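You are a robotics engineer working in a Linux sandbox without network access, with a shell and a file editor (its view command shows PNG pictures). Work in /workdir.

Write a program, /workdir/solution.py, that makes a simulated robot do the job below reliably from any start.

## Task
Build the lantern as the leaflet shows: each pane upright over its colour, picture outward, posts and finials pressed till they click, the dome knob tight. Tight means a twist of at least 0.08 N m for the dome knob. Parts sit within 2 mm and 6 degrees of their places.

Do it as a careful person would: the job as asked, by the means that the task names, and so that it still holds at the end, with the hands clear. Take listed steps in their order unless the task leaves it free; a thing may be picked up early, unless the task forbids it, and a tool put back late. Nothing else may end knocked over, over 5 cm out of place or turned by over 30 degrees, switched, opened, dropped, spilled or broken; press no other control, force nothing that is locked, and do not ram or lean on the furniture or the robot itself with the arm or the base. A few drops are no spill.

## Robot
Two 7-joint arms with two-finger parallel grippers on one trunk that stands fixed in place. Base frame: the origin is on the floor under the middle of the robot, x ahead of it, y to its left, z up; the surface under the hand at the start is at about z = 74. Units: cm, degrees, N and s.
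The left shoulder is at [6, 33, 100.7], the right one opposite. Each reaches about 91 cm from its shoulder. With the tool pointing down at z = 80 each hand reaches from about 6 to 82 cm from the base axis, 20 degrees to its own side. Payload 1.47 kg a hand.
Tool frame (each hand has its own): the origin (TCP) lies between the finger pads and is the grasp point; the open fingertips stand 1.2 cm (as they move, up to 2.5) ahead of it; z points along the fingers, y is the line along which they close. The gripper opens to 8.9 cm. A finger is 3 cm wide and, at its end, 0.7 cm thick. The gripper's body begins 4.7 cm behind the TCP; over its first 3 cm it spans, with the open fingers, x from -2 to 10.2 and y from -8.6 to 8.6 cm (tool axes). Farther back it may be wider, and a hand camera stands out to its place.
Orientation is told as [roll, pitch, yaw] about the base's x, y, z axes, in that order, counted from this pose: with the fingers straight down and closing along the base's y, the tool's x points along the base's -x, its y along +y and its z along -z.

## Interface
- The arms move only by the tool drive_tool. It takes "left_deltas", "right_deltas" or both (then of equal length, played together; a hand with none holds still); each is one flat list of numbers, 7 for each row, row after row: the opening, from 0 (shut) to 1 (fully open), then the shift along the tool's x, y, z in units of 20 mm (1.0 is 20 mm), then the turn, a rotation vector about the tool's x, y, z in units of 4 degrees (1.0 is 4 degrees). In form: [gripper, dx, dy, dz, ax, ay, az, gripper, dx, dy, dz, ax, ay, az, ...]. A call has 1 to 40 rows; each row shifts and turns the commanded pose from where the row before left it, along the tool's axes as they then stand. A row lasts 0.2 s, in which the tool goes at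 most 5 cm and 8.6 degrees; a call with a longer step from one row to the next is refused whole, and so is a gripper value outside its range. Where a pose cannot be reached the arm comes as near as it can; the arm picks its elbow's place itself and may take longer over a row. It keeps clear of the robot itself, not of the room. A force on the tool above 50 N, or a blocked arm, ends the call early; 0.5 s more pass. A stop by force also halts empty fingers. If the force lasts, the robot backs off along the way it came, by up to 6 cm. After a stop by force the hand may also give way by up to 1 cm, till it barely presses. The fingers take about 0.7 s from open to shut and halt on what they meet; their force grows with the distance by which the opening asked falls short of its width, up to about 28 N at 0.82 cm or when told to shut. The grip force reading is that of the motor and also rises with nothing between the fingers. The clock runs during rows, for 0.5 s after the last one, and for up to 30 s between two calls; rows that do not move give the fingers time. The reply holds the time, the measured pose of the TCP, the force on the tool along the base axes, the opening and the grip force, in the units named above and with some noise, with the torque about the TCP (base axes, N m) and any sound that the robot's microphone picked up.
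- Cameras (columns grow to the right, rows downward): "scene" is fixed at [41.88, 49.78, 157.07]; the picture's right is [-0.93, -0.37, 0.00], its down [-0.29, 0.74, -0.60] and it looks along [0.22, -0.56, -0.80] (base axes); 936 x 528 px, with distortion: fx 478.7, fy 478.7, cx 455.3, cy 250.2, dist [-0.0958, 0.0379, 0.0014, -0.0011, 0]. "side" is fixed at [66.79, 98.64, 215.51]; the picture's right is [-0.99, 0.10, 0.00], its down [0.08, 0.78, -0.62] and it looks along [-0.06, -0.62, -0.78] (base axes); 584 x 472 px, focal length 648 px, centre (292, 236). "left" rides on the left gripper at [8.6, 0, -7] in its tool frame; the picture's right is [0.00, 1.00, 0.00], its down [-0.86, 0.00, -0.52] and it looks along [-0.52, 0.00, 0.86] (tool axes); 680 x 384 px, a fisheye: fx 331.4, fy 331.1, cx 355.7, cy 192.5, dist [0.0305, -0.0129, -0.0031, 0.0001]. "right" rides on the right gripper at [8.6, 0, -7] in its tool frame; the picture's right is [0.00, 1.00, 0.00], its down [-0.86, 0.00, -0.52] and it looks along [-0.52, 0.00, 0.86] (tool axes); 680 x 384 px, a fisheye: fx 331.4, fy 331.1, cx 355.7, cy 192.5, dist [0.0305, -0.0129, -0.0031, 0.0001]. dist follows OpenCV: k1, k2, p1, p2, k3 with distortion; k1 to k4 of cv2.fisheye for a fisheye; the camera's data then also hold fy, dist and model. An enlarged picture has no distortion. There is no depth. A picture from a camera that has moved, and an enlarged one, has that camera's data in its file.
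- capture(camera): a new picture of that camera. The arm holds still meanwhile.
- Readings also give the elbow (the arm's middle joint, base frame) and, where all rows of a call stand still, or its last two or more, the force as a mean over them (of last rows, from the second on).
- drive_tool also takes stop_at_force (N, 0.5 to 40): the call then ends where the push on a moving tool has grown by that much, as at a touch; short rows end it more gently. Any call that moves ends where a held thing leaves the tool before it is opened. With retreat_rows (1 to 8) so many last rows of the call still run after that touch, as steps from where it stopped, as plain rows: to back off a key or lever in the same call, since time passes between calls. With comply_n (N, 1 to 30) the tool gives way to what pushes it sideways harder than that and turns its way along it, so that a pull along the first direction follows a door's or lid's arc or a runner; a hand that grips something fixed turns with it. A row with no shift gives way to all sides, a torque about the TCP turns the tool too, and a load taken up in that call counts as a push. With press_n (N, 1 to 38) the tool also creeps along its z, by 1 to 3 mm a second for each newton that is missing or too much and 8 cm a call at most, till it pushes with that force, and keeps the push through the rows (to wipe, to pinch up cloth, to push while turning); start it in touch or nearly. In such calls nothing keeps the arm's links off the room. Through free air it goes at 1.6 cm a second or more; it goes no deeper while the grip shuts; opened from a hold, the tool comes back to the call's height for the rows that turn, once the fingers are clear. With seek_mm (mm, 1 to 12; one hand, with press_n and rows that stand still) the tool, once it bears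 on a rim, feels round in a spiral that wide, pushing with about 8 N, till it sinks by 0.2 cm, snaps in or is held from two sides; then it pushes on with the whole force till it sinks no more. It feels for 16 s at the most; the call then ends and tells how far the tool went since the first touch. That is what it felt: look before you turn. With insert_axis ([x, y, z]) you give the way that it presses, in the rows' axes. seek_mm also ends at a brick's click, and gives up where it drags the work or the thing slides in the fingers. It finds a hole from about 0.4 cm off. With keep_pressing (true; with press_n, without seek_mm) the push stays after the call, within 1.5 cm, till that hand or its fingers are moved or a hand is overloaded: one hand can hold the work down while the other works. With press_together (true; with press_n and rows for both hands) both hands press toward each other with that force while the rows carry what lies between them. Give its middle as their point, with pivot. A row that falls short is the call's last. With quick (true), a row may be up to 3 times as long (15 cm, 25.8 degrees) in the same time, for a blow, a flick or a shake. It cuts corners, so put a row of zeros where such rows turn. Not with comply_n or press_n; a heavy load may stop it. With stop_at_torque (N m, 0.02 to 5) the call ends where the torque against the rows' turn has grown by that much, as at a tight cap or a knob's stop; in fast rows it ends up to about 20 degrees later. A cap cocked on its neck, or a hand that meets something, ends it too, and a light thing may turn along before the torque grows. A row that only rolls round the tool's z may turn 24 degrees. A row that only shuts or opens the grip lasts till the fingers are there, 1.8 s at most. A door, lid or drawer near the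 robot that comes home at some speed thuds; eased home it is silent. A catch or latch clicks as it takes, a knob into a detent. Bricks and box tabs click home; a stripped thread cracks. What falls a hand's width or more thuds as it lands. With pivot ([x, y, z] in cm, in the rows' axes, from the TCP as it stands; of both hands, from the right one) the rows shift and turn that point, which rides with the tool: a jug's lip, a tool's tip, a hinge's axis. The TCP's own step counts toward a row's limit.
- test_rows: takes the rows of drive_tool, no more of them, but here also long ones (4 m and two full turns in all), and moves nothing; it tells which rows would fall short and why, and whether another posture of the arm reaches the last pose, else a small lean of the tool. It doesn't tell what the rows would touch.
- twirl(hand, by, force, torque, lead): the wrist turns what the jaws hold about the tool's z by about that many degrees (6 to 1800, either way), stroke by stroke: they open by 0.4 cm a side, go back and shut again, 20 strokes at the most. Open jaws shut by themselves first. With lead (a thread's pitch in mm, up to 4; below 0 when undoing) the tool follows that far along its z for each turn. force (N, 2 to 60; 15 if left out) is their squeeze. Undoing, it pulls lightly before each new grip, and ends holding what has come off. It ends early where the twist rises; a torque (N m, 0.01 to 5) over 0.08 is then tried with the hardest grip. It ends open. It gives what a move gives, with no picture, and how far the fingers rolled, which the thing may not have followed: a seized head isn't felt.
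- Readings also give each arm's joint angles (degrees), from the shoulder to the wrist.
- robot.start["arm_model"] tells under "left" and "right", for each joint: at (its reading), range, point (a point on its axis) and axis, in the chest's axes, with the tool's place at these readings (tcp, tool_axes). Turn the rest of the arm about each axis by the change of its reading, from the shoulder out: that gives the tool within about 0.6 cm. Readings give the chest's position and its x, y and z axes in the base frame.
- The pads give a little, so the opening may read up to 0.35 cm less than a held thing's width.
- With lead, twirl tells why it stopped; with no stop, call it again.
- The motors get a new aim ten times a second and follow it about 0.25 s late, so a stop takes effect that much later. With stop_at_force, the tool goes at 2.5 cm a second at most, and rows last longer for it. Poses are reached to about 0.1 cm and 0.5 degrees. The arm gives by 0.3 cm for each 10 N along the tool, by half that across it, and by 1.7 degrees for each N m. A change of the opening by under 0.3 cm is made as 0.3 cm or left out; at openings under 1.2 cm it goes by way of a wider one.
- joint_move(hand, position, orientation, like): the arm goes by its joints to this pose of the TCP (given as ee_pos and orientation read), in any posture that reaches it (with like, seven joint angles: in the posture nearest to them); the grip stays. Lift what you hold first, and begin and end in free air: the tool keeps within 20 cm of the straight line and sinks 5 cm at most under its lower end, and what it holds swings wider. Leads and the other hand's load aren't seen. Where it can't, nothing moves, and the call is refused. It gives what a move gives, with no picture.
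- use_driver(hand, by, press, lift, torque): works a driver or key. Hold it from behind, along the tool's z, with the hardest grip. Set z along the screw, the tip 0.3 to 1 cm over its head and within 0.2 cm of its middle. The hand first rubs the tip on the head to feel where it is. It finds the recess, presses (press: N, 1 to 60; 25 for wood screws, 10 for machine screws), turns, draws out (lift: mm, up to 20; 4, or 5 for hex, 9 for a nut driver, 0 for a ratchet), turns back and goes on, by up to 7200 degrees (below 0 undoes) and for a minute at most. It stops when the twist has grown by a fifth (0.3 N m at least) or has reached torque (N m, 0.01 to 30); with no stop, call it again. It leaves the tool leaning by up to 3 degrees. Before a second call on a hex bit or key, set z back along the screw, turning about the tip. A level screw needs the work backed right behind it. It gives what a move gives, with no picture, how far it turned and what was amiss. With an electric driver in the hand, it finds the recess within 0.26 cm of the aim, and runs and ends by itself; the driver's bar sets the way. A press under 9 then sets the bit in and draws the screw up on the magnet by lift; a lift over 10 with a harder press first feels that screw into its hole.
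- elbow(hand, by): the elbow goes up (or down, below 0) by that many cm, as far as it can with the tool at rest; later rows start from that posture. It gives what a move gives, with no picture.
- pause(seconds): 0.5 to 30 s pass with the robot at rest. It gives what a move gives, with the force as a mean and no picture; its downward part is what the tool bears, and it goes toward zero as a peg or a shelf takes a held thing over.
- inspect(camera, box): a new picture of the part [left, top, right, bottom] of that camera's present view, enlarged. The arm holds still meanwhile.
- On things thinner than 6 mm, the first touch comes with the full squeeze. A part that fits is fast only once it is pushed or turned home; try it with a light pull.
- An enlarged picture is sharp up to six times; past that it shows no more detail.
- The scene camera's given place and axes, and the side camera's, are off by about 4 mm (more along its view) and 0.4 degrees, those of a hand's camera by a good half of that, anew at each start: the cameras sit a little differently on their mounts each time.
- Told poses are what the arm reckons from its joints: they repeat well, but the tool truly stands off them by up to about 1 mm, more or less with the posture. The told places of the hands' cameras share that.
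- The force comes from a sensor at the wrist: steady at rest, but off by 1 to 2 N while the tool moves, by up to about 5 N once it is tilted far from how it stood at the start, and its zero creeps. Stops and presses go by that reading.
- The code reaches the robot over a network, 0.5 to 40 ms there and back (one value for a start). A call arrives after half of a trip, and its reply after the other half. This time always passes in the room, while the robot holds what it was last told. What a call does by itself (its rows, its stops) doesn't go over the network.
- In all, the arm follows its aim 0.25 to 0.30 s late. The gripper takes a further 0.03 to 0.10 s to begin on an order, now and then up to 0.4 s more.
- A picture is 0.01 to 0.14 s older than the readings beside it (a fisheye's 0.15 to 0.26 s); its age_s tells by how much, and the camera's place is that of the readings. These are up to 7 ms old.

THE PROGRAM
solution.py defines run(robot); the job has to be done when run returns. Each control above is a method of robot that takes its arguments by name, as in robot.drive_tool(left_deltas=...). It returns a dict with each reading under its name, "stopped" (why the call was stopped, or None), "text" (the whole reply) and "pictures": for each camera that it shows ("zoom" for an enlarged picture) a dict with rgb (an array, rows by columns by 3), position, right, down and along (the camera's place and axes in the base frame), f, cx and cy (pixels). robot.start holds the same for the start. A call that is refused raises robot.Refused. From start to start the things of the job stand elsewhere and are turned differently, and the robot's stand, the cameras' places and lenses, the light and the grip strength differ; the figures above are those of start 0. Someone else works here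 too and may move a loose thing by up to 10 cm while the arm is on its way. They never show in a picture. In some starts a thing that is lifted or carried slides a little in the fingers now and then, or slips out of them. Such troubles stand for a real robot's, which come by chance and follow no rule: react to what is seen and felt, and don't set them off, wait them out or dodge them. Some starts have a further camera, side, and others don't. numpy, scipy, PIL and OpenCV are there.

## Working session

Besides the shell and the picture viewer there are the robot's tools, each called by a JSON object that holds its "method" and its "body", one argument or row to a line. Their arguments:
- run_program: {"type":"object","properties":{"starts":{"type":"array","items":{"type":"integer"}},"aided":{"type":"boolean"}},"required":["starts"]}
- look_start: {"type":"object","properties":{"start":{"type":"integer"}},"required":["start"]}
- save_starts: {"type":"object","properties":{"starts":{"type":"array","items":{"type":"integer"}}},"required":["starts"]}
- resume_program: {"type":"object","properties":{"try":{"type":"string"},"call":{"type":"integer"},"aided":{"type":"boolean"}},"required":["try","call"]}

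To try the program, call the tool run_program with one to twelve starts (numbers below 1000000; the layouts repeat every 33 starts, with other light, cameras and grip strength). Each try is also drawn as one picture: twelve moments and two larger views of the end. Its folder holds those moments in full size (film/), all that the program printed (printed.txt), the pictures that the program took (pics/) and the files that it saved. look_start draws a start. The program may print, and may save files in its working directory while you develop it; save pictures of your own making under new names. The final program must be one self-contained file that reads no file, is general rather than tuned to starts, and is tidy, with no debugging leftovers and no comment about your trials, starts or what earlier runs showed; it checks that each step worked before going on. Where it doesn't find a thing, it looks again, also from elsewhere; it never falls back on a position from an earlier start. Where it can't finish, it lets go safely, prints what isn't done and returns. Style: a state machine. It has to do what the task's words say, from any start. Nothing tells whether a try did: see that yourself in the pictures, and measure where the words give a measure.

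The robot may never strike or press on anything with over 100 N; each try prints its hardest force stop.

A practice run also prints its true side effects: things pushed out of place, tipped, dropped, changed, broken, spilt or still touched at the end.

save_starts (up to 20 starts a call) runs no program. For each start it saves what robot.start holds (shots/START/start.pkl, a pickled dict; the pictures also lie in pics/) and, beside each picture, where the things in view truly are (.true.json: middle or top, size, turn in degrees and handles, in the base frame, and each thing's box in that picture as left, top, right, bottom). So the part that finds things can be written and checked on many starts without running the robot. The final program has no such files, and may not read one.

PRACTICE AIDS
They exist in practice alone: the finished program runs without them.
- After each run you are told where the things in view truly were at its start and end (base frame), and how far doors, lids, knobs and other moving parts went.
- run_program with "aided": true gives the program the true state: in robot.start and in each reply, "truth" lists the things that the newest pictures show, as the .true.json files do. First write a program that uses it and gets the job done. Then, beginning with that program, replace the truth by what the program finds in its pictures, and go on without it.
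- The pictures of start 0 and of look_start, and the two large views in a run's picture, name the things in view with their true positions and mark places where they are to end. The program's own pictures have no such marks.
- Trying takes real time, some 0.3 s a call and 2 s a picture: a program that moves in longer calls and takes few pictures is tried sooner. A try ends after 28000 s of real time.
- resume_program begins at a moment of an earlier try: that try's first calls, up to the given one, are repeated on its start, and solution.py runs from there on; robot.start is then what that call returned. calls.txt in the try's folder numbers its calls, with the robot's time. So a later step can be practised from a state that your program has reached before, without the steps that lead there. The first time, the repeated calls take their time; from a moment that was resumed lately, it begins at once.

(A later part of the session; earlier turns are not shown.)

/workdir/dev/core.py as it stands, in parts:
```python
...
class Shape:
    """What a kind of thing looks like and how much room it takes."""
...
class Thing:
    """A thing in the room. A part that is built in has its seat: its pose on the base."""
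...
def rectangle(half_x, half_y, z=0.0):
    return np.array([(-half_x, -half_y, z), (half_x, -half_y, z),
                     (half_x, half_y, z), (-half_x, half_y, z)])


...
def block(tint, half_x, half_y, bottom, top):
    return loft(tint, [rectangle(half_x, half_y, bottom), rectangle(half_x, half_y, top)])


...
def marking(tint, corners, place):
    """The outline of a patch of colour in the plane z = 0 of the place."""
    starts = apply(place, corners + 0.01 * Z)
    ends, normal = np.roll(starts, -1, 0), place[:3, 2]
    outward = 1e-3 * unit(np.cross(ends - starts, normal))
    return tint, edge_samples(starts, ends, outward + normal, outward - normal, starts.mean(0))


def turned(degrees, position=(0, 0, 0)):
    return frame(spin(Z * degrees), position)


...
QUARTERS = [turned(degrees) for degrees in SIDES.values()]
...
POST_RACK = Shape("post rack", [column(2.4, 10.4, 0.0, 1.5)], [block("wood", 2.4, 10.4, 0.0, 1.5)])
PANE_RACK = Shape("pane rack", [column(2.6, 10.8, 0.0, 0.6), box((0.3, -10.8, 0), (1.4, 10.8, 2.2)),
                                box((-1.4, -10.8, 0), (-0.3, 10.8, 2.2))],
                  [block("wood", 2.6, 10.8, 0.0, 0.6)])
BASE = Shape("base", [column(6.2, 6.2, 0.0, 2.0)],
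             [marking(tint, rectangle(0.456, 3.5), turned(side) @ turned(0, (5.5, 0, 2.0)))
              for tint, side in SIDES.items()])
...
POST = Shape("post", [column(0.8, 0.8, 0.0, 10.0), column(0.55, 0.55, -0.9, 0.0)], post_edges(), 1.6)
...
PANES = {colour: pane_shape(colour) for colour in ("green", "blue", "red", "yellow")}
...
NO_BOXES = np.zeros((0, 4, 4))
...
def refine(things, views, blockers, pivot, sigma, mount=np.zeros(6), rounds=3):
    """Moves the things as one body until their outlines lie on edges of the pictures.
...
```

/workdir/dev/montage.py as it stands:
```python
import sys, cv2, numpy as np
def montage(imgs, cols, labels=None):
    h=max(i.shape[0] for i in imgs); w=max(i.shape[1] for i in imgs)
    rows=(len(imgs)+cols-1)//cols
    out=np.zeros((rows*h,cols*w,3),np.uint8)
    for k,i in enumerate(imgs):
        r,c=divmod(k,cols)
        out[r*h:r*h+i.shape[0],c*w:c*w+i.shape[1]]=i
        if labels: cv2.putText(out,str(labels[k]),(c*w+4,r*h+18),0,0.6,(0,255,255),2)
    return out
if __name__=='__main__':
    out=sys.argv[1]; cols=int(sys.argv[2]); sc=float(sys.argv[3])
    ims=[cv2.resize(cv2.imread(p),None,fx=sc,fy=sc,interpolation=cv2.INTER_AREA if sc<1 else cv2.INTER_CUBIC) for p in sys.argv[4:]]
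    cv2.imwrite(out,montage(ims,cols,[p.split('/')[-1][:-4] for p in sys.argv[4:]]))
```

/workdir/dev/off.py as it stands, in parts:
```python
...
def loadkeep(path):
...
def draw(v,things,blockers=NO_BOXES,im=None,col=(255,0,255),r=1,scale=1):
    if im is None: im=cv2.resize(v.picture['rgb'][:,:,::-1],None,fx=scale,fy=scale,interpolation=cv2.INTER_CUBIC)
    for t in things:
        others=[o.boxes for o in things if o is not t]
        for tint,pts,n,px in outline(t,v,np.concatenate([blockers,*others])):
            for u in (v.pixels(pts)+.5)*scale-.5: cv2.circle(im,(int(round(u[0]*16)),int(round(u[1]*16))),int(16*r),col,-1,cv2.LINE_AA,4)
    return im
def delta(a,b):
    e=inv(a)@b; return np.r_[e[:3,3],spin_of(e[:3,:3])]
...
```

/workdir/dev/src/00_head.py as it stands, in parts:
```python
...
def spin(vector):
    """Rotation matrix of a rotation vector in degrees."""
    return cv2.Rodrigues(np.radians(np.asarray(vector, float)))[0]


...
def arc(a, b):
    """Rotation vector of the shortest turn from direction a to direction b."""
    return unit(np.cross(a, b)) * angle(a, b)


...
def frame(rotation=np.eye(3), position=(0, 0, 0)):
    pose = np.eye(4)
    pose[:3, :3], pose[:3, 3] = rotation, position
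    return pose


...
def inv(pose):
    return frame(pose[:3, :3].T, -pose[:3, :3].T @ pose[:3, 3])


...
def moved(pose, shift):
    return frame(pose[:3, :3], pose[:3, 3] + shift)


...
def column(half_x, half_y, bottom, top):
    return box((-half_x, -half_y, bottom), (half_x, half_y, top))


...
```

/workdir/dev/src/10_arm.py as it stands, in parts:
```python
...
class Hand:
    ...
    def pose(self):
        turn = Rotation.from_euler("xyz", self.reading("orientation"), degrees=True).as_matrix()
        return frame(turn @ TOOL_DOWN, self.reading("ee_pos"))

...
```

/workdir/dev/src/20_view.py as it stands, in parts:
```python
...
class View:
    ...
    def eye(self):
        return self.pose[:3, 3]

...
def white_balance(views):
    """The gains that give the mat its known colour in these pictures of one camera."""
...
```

View /workdir/view/a.png

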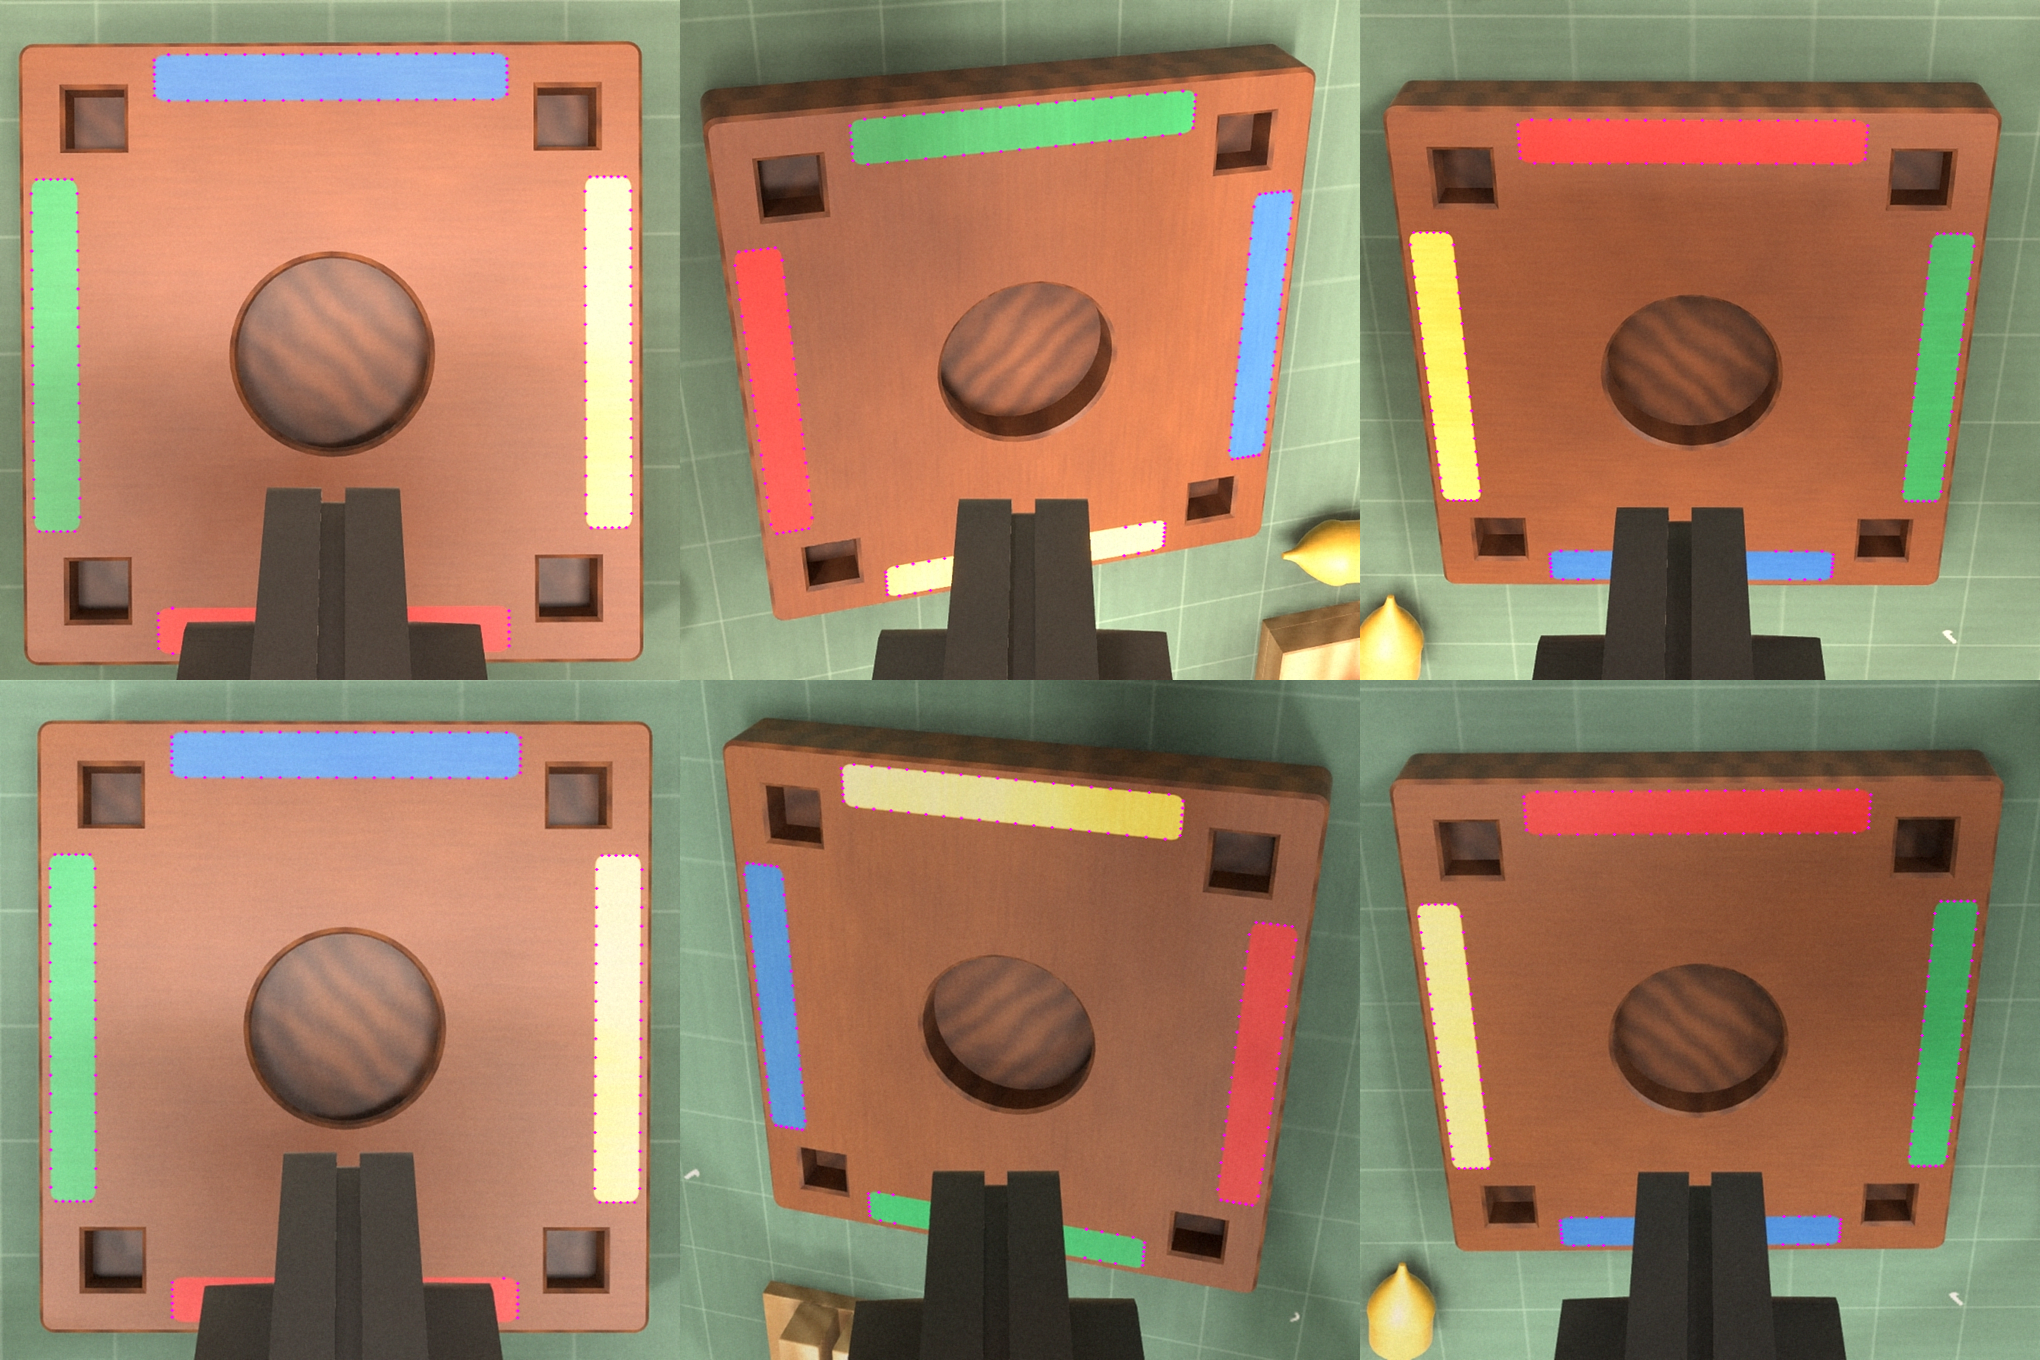

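```bash
cd /workdir; cat > /tmp/a.py <<'E'
import sys; sys.path.insert(0,'/workdir/dev')
from off import *
ims=[]
def sig(*a): return list(a)
for s in (103,118,122,125,130,131):
    vs,d=loadkeep(f'runs/019_start{s}/keep/gather.pkl'); b=d['base']
    T={v.tag:v for v in vs}
    for name,h in d['hands'].items():
        h.gain=white_balance([v for v in vs if v.hand is h and v.tag=='wide'])
        cv=[v for v in vs if v.hand is h and v.tag in('calib','wide')]
        base=Thing(BASE,turned(0,(b[0],b[1],74.8))); p0=base.pose
        q=refine([base],cv,NO_BOXES,base.pose,[.3,.3,.2,.3,.3,1.5],[.2,.2,.3,.4,.4,.4])
        print(s,name,round(q,2),delta(p0,base.pose),delta(np.eye(4),h.mount))
    # post
    post=Thing(POST,turned(0,(b[0]+10,b[1]-18.9,76.3))); p0=post.pose; rack=Thing(POST_RACK,turned(0,(b[0]+10,b[1]-21.5,74.8)))
    q=refine([post],[T['post_hover']],rack.boxes,moved(post.pose,Z*5),[.3,.3,.1,.5,.5,3]); print('   post hover',round(q,2),delta(p0,post.pose)); ims.append(draw(T['post_hover'],[post],rack.boxes))
    v=T['post_held']; post.pose=moved(post.pose,Z*13); p1=post.pose
    q=refine([post],[v],NO_BOXES,v.tool,[.3,.15,.3,.7,2,.7]); print('   post held ',round(q,2),delta(p1,post.pose)); ims.append(draw(v,[post])); hold=inv(v.tool)@post.pose
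    v=T['post_over']; post.pose=v.tool@hold; p1=post.pose
    q=refine([post],[v],NO_BOXES,v.tool,[.3,.15,.3,.7,2,.7]); print('   post over ',round(q,2),delta(p1,post.pose))
    base.pose=turned(0,(b[0],b[1],74.8)); p0=base.pose
    q=refine([base],[v],post.boxes,base.pose,[.3,.3,.15,.4,.4,1.5]); print('   base over ',round(q,2),delta(p0,base.pose),'post-socket',delta(base.pose@turned(0,(4.7,4.7,4.0)),post.pose)); ims.append(draw(v,[base,post]))
    pane=Thing(PANES['green'],frame(spin([0,-2,0])@spin(Z*180),(b[0]-11.03,b[1]+16.3,75.4))); p0=pane.pose; rack=Thing(PANE_RACK,turned(0,(b[0]-11,b[1]+21.5,74.8)))
    for k in ('pane_look','pane_hover'):
        pane.pose=p0
        q=refine([pane],[T[k]],rack.boxes,moved(pane.pose,Z*5),[.3,.3,.1,.3,1.5,1.5]); print('  ',k,round(q,2),delta(p0,pane.pose)); ims.append(draw(T[k],[pane],rack.boxes))
    v=T['pane_held']; hold=inv(v.tool)@moved(pane.pose,Z*12); hold=frame(spin(arc(hold[:3,0],np.sign(hold[1,0])*Y))@hold[:3,:3],hold[:3,3]*[1,0,1]); pane.pose=p1=v.tool@hold
    q=refine([pane],[v],NO_BOXES,v.tool,[.3,.15,.3,.7,2,.7]); print('   pane held ',round(q,2),delta(p1,pane.pose)); ims.append(draw(v,[pane]))
cv2.imwrite('view/a.png',montage(ims[:6],3))
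E
python3 /tmp/a.py
```

```text
103 right 0.85 [ 0.015  0.022  0.001  0.044 -0.131 -0.036] [-0.14  -0.099  0.005 -0.244  0.586  0.112]
103 left 0.86 [-0.003  0.035  0.001  0.227 -0.158  0.077] [ 0.288 -0.126 -0.207 -0.545  0.192  0.32 ]
   post hover 0.91 [ 0.052  0.006  0.069 -0.204  0.181 -0.151]
   post held  0.87 [ 0.041 -0.007  0.007 -0.113  0.154  0.118]
   post over  0.87 [ 0.007  0.001  0.024 -0.001  0.153  0.004]
   base over  0.81 [ 0.03   0.028  0.029 -0.05   0.361 -0.01 ] post-socket [-0.029 -0.118  0.653 -0.368  0.427 -0.02 ]
   pane_look 0.67 [-0.155 -0.123 -0.107 -0.213  0.123 -0.116]
   pane_hover 0.48 [-0.053  0.009  0.037 -0.093  0.064  0.125]
   pane held  0.43 [ 0.004 -0.121 -0.125 -0.478 -0.153  0.1  ]
118 right 0.85 [ 0.017  0.026 -0.13   0.005 -0.086 -0.034] [-0.05   0.02  -0.199 -0.371 -0.078  0.041]
118 left 0.81 [ 0.032 -0.014 -0.071 -0.093 -0.147  0.072] [ 0.004 -0.133  0.462 -0.161  0.229  0.074]
   post hover 0.79 [ 0.055  0.076  0.011 -0.056  0.069 -0.065]
   post held  0.87 [ 0.042 -0.08   0.022  0.247  0.381 -0.009]
   post over  0.91 [ 0.028 -0.     0.005 -0.022 -0.099 -0.019]
   base over  0.89 [-0.01   0.059 -0.108 -0.02   0.137  0.032] post-socket [ 0.008  0.009  0.72   0.47   0.514 -0.123]
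   pane_look 0.67 [-0.215 -0.118 -0.167 -0.191  0.275 -0.057]
   pane_hover 0.48 [-0.076 -0.    -0.011  0.015  0.019  0.14 ]
   pane held  0.48 [-0.035 -0.079  0.229 -0.987 -0.146  0.178]
122 right 0.85 [ 0.011  0.031 -0.172 -0.078 -0.005  0.061] [ 0.023 -0.222  0.091 -0.032  0.397  0.033]
122 left 0.82 [-0.084 -0.064 -0.14  -0.064  0.077 -0.074] [-0.069 -0.091 -0.23  -0.191  0.179  0.066]
   post hover 0.84 [ 0.064  0.036  0.004 -0.243  0.068  0.045]
   post held  0.76 [ 0.116 -0.041 -0.105 -0.016 -0.076 -0.126]
   post over  0.88 [ 0.001  0.01   0.063  0.176  0.258 -0.135]
   base over  0.87 [ 0.039  0.034 -0.13  -0.073  0.102  0.074] post-socket [ 0.064 -0.022  0.557 -0.007 -0.051 -0.791]
   pane_look 0.67 [-0.133 -0.026 -0.162 -0.075  0.171 -0.116]
   pane_hover 0.45 [-0.072  0.018 -0.011  0.007 -0.013 -0.043]
   pane held  0.41 [-0.013  0.186  0.133 -1.849 -0.173 -0.112]
125 right 0.83 [-0.089  0.032 -0.073  0.088  0.011 -0.028] [-0.064 -0.197  0.298 -0.367 -0.2    0.072]
125 left 0.84 [ 0.02   0.007  0.031  0.077 -0.141  0.079] [-0.077 -0.318 -0.463 -0.276  0.335 -0.173]
   post hover 0.79 [-0.053  0.072  0.055 -0.145  0.082  0.014]
   post held  0.8 [ 0.033 -0.053  0.018  0.328  0.658 -0.153]
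   post over  0.9 [ 0.018 -0.001  0.014 -0.006 -0.043  0.065]
   base over  0.91 [-0.082  0.075 -0.051 -0.092  0.175 -0.02 ] post-socket [0.082 0.027 0.729 0.454 0.223 0.416]
   pane_look 0.7 [-0.224 -0.124 -0.078 -0.185  0.216 -0.013]
   pane_hover 0.48 [-0.105 -0.048  0.006 -0.305 -0.074  0.124]
   pane held  0.45 [-0.036 -0.083 -0.012 -0.173 -0.213  0.193]
130 right 0.84 [-0.035  0.044 -0.019 -0.124 -0.167  0.095] [-0.201 -0.098  0.525 -0.058  0.3   -0.167]
130 left 0.84 [-0.042 -0.127 -0.11  -0.113 -0.095 -0.034] [-0.025 -0.343 -0.376 -0.076  0.388 -0.285]
   post hover 0.81 [ 0.008  0.068  0.09  -0.255  0.081  0.062]
   post held  0.71 [ 0.102 -0.175 -0.029 -0.326  0.176  0.162]
   post over  0.79 [-0.012 -0.008  0.032 -0.088  0.159  0.122]
   base over  0.9 [ 0.008  0.036  0.073 -0.168  0.133  0.116] post-socket [ 0.042 -0.094  0.616 -0.313  0.385  0.1  ]
   pane_look 0.69 [-0.064 -0.08  -0.292 -0.122  0.045 -0.263]
   pane_hover 0.49 [-0.028  0.123 -0.093  0.139  0.134  0.089]
   pane held  0.53 [-0.018 -0.2   -0.119 -0.718 -0.137  0.153]
131 right 0.85 [ 0.05   0.044 -0.13   0.155 -0.103  0.052] [-0.034 -0.215 -0.303 -0.13   0.152  0.223]
131 left 0.87 [-0.039 -0.009 -0.004 -0.016 -0.124  0.007] [-0.071 -0.199 -0.155 -0.254  0.205 -0.052]
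   post hover 0.81 [ 0.079  0.06   0.025 -0.144  0.167  0.026]
   post held  0.86 [ 0.092 -0.011 -0.068  0.125 -0.063  0.114]
   post over  0.91 [-0.022 -0.006  0.032 -0.041  0.267 -0.021]
   base over  0.92 [ 0.07   0.071 -0.072 -0.043  0.085 -0.007] post-socket [ 0.042 -0.041  0.632 -0.018  0.286  0.126]
   pane_look 0.7 [-0.155 -0.089 -0.134 -0.178  0.119 -0.166]
   pane_hover 0.52 [-0.043 -0.028 -0.023 -0.291 -0.017 -0.003]
   pane held  0.51 [-0.026 -0.058  0.001 -0.199 -0.14   0.077]
```

View /workdir/view/a.png

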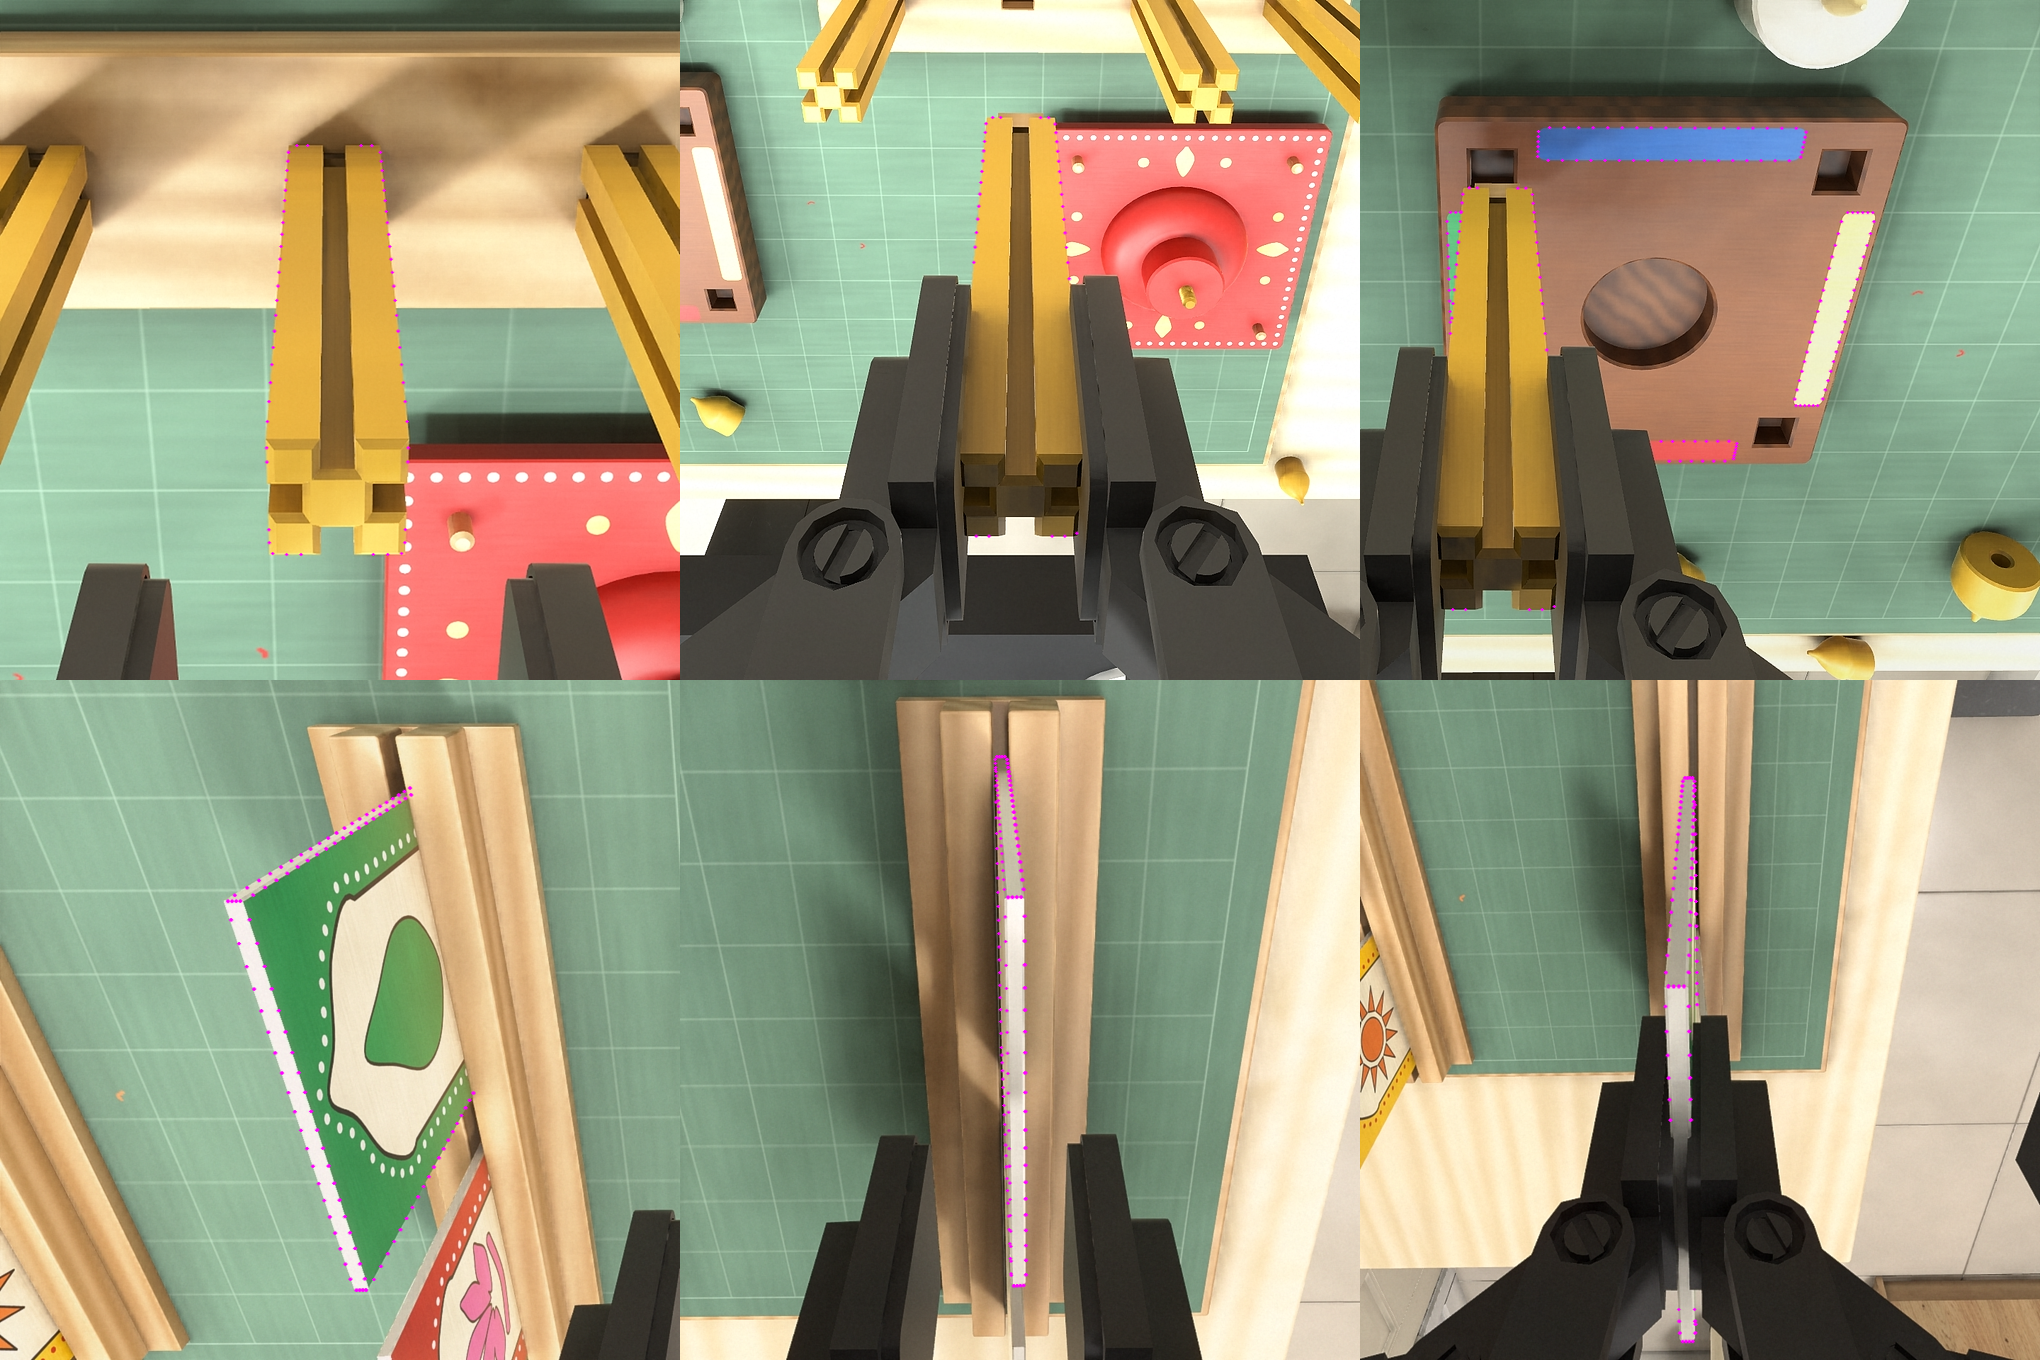

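```bash
cd /workdir; cat > /tmp/a.py <<'E'
import sys; sys.path.insert(0,'/workdir/dev')
from off import *
ims=[]
def pshape(w,h,t=0.15,colour='green'):
    picture = frame(np.column_stack([Y, Z, X]), (t, 0, h/2))
    end = frame(np.column_stack([X, -Z, Y]), (0, w, h/2))
    edges = [block(None, t, w, 0.0, h),
             marking("gold" if colour == "yellow" else colour, rectangle(w, h/2), picture),
             marking("white", rectangle(t, w), turned(0, Z * h)),
             *(marking("white", rectangle(t, h/2), half @ end) for half in QUARTERS[::2])]
    return Shape(f"{colour} pane", [column(t, w, 0.0, h)], edges, 0.3)
D=[]
for s in (103,118,122,125,130,131):
    vs,d=loadkeep(f'runs/019_start{s}/keep/gather.pkl'); b=d['base']
    T={v.tag:v for v in vs}
    for name,h in d['hands'].items():
        h.gain=white_balance([v for v in vs if v.hand is h and v.tag=='wide'])
        cv=[v for v in vs if v.hand is h and v.tag in('calib','wide')]
        base=Thing(BASE,turned(0,(b[0],b[1],74.8))); p0=base.pose
        q=refine([base],cv,NO_BOXES,base.pose,[.3,.3,.2,.3,.3,1.5],[.2,.2,.3,.4,.4,.4])
    for v in vs: v.maps={}
    D.append(({k:v for k,v in T.items() if 'pane' in k},b,base.pose[:3,3]-p0[:3,3]))
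for w,h in ((4.25,9.9),(4.23,9.9),(4.21,9.9),(4.23,9.85),(4.23,9.95)):
  S=pshape(w,h); R=[]
  for T,b,off in D:
    pane=Thing(S,frame(spin([0,-2,0])@spin(Z*180),off+(b[0]-11.0,b[1]+16.3,75.4))); p0=pane.pose; rack=Thing(PANE_RACK,turned(0,(b[0]-11,b[1]+21.5,74.8)))
    r=[]
    for k in ('pane_look','pane_hover'):
        pane.pose=p0
        q=refine([pane],[T[k]],rack.boxes,moved(pane.pose,Z*5),[.3,.3,.3,.3,1.5,1.5]); r+=[q,*delta(p0,pane.pose)[:4]]
    v=T['pane_held']; hold=inv(v.tool)@moved(pane.pose,Z*12); hold=frame(spin(arc(hold[:3,0],np.sign(hold[1,0])*Y))@hold[:3,:3],hold[:3,3]*[1,0,1]); pane.pose=p1=v.tool@hold
    q=refine([pane],[v],NO_BOXES,v.tool,[.3,.15,.3,.7,2,.7]); r+=[q,*delta(p1,pane.pose)[:4]]
    R.append(r)
    if (w,h)==(4.23,9.9):
        im=draw(v,[pane],scale=2,r=1.5); ims.append(im[100:,560:800])
  print(w,h); print(np.round(R,2)); 
cv2.imwrite('view/a.png',montage(ims[:6],6))
E
python3 /tmp/a.py
```

```text
4.25 9.9
[[ 0.67 -0.15 -0.1  -0.13 -0.25  0.48 -0.03  0.01  0.01 -0.24  0.43  0.   -0.08 -0.1  -0.33]
 [ 0.68 -0.18 -0.15 -0.12 -0.24  0.48 -0.03 -0.01  0.06  0.02  0.48 -0.04 -0.08  0.23 -0.99]
 [ 0.67 -0.21 -0.11 -0.05 -0.13  0.45 -0.13 -0.06  0.12 -0.01  0.43 -0.02  0.07 -0.34 -0.99]
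 [ 0.7  -0.18 -0.13 -0.12 -0.22  0.48 -0.05 -0.04 -0.02 -0.31  0.45 -0.04 -0.08 -0.01 -0.17]
 [ 0.71 -0.13 -0.25 -0.23 -0.25  0.49 -0.04 -0.04 -0.02  0.03  0.53 -0.02 -0.16 -0.09 -0.61]
 [ 0.7  -0.18 -0.11 -0.15 -0.22  0.51 -0.07  0.05  0.03  0.02  0.51 -0.03 -0.15 -0.05 -0.5 ]]
4.23 9.9
[[ 0.67 -0.11 -0.06 -0.06 -0.27  0.48 -0.03  0.08  0.09 -0.13  0.43  0.   -0.13 -0.15 -0.49]
 [ 0.67 -0.14 -0.11 -0.05 -0.24  0.49 -0.02  0.02  0.11 -0.    0.48 -0.04 -0.09  0.21 -1.03]
 [ 0.68 -0.18 -0.07  0.02 -0.14  0.46 -0.12 -0.03  0.16 -0.09  0.41 -0.01  0.2   0.13 -1.81]
 [ 0.7  -0.15 -0.09 -0.05 -0.24  0.48 -0.06 -0.    0.03 -0.32  0.45 -0.04 -0.09 -0.04 -0.2 ]
 [ 0.71 -0.09 -0.21 -0.16 -0.26  0.49 -0.04 -0.01  0.04  0.01  0.53 -0.02 -0.17 -0.12 -0.64]
 [ 0.7  -0.15 -0.08 -0.08 -0.24  0.52 -0.06  0.08  0.08 -0.05  0.51 -0.03 -0.14 -0.08 -0.48]]
4.21 9.9
[[ 0.68 -0.07 -0.03  0.01 -0.28  0.48 -0.03  0.13  0.16 -0.08  0.43  0.01 -0.16 -0.2  -0.58]
 [ 0.67 -0.11 -0.08  0.01 -0.25  0.49 -0.01 -0.03  0.11 -0.33  0.48 -0.04 -0.01  0.21 -0.7 ]
 [ 0.68 -0.14 -0.03  0.09 -0.14  0.46 -0.12 -0.04  0.19 -0.26  0.39  0.01  0.27  0.11  0.36]
 [ 0.69 -0.12 -0.05  0.01 -0.25  0.48 -0.06  0.03  0.08 -0.36  0.45 -0.04 -0.1  -0.07 -0.22]
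 [ 0.7  -0.05 -0.17 -0.09 -0.26  0.49 -0.04  0.03  0.09 -0.    0.53 -0.02 -0.18 -0.14 -0.67]
 [ 0.7  -0.11 -0.04 -0.02 -0.24  0.52 -0.06  0.01  0.07 -0.41  0.52 -0.03 -0.05 -0.04 -0.17]]
4.23 9.85
[[ 0.68 -0.12 -0.07 -0.01 -0.27  0.48 -0.03  0.03  0.11 -0.29  0.43  0.   -0.06 -0.12 -0.28]
 [ 0.69 -0.15 -0.12 -0.01 -0.26  0.49 -0.01 -0.06  0.11 -0.28  0.48 -0.03  0.    0.23 -0.63]
 [ 0.67 -0.18 -0.07  0.07 -0.13  0.46 -0.12 -0.07  0.19 -0.2   0.42 -0.01  0.25  0.16 -1.64]
 [ 0.7  -0.16 -0.09 -0.   -0.24  0.48 -0.06  0.    0.08 -0.31  0.45 -0.04 -0.08 -0.04 -0.17]
 [ 0.71 -0.09 -0.21 -0.11 -0.25  0.48 -0.04 -0.01  0.09  0.    0.53 -0.02 -0.15 -0.11 -0.58]
 [ 0.7  -0.15 -0.08 -0.03 -0.24  0.52 -0.05 -0.02  0.07 -0.36  0.52 -0.03 -0.03 -0.   -0.13]]
4.23 9.95
[[ 0.68 -0.11 -0.07 -0.11 -0.27  0.48 -0.03  0.09  0.05 -0.08  0.43  0.   -0.16 -0.17 -0.59]
 [ 0.68 -0.15 -0.11 -0.1  -0.24  0.48 -0.03  0.02  0.06  0.01  0.48 -0.04 -0.1   0.21 -1.1 ]
 [ 0.68 -0.18 -0.07 -0.03 -0.13  0.45 -0.13 -0.02  0.12 -0.02  0.39  0.01  0.2   0.09  0.2 ]
 [ 0.7  -0.16 -0.09 -0.1  -0.24  0.47 -0.06  0.06  0.02 -0.12  0.45 -0.04 -0.17 -0.09 -0.46]
 [ 0.7  -0.08 -0.2  -0.21 -0.23  0.49 -0.04 -0.   -0.01  0.02  0.53 -0.02 -0.19 -0.13 -0.7 ]
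 [ 0.71 -0.15 -0.08 -0.13 -0.24  0.52 -0.07  0.09  0.04  0.    0.51 -0.03 -0.18 -0.09 -0.59]]
```

View /workdir/view/a.png

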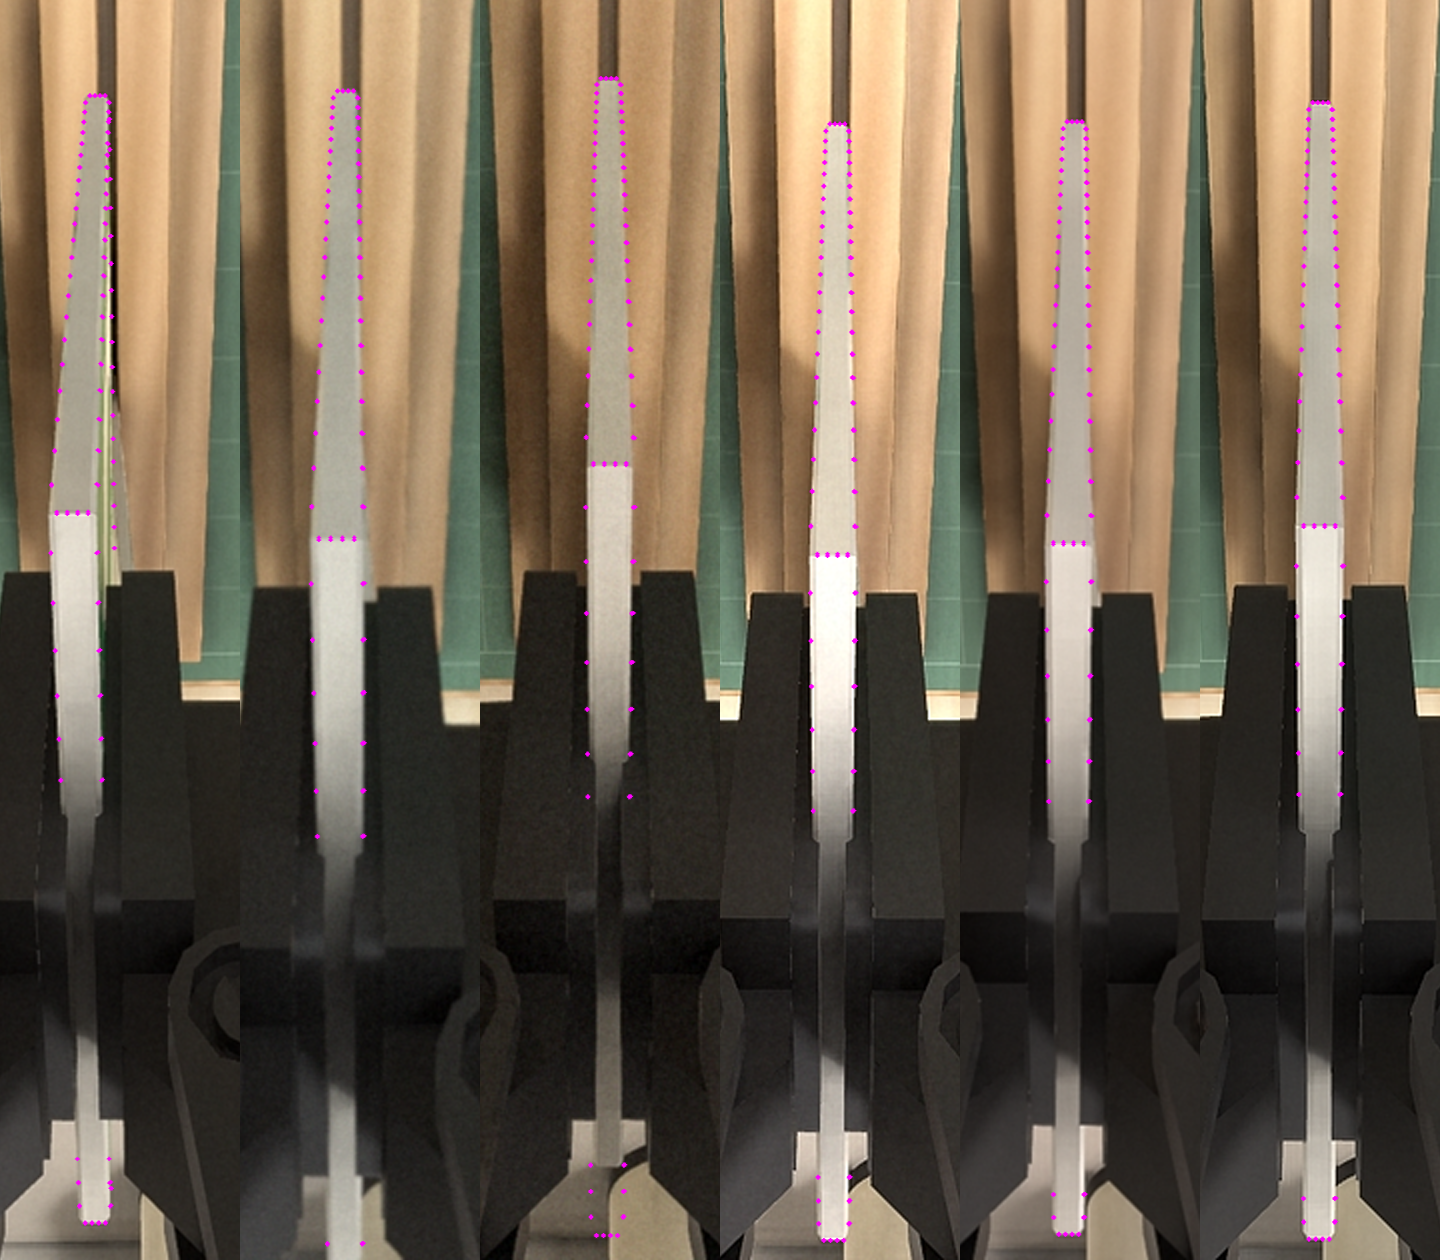

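```bash
cd /workdir; cat > /tmp/a.py <<'E'
import sys; sys.path.insert(0,'/workdir/dev')
from off import *
ims=[]
for s in (103,118,122,125,130,131):
    vs,d=loadkeep(f'runs/019_start{s}/keep/gather.pkl'); b=d['base']
    T={v.tag:v for v in vs}
    h=d['hands']['left']
    h.gain=white_balance([v for v in vs if v.hand is h and v.tag=='wide'])
    cv=[v for v in vs if v.hand is h and v.tag in('calib','wide')]
    base=Thing(BASE,turned(0,(b[0],b[1],74.8))); p0=base.pose
    q=refine([base],cv,NO_BOXES,base.pose,[.3,.3,.2,.3,.3,1.5],[.2,.2,.3,.4,.4,.4]); off=base.pose[:3,3]-p0[:3,3]
    pane=Thing(PANES['green'],frame(spin([0,-2,0])@spin(Z*180),off+(b[0]-11.0,b[1]+16.3,75.4))); p0=pane.pose; rack=Thing(PANE_RACK,turned(0,(b[0]-11,b[1]+21.5,74.8)))
    q=refine([pane],[T['pane_hover']],rack.boxes,moved(pane.pose,Z*5),[.3,.3,.1,.1,1.5,1.5])
    v=T['pane_held']; hold=inv(v.tool)@moved(pane.pose,Z*12); hold=frame(spin(arc(hold[:3,0],np.sign(hold[1,0])*Y))@hold[:3,:3],hold[:3,3]*[1,0,1]); p1=v.tool@hold
    for sg,vv in (([.3,.15,.3,.7,2,.7],v),([.6,.15,.6,.7,5,.7],v),([.6,.15,.6,.7,5,.7],T['pane_held_wide'])):
        pane.pose=p1
        q=refine([pane],[vv],NO_BOXES,v.tool,sg); print(s,round(q,2),delta(v.tool,pane.pose@inv(p1)@v.tool))
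    ims.append(draw(vv,[pane],scale=3,r=1.2)[200:,900:1220])
cv2.imwrite('view/a.png',montage(ims[:6],6))
E
python3 /tmp/a.py; grep -n "" runs/019_start122/calls.txt | tail -15 | cut -c1-250
```

```text
103 0.43 [-0.052 -0.02   0.135 -0.151 -0.552 -0.1  ]
103 0.43 [-0.053 -0.021  0.136 -0.147 -0.554 -0.102]
103 0.41 [ 0.179 -0.022 -0.231  0.114 -1.145  0.079]
118 0.48 [ 0.084 -0.059 -0.233 -0.145 -0.957 -0.18 ]
118 0.47 [ 0.197 -0.057 -0.424 -0.124 -1.339 -0.182]
118 0.46 [ 0.281 -0.058 -0.531 -0.191 -1.544 -0.332]
122 0.43 [ 0.25  -0.043  0.301 -0.162 -1.02   0.202]
122 0.45 [ 0.08  -0.029  0.616 -0.183 -0.471 -0.002]
122 0.48 [ 0.109 -0.054  0.607 -0.169 -0.321  0.108]
125 0.45 [-0.09  -0.07   0.061 -0.215 -0.46  -0.194]
125 0.45 [-0.091 -0.07   0.062 -0.212 -0.46  -0.194]
125 0.42 [ 0.014 -0.086 -0.069  0.009 -0.57   0.049]
130 0.53 [-0.062 -0.04   0.087 -0.136 -0.586 -0.153]
130 0.53 [-0.062 -0.04   0.087 -0.138 -0.587 -0.151]
130 0.5 [ 0.066 -0.052 -0.08  -0.028 -0.682 -0.144]
131 0.51 [-0.054 -0.048  0.04  -0.139 -0.465 -0.076]
131 0.51 [-0.055 -0.048  0.041 -0.136 -0.467 -0.076]
131 0.49 [ 0.122 -0.071 -0.232 -0.021 -0.891  0.152]
54:54 105.1 s inspect
55:55 111.3 s drive_tool
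56:56 113.1 s drive_tool
57:57 113.1 s inspect
58:58 115.1 s drive_tool
59:59 115.1 s inspect
60:60 116.7 s drive_tool
61:61 118.5 s drive_tool
62:62 121.0 s drive_tool
63:63 121.1 s inspect
64:64 121.1 s capture
65:65 126.6 s drive_tool
66:66 128.2 s drive_tool
67:67 130.6 s drive_tool
68:68 134.0 s drive_tool
```

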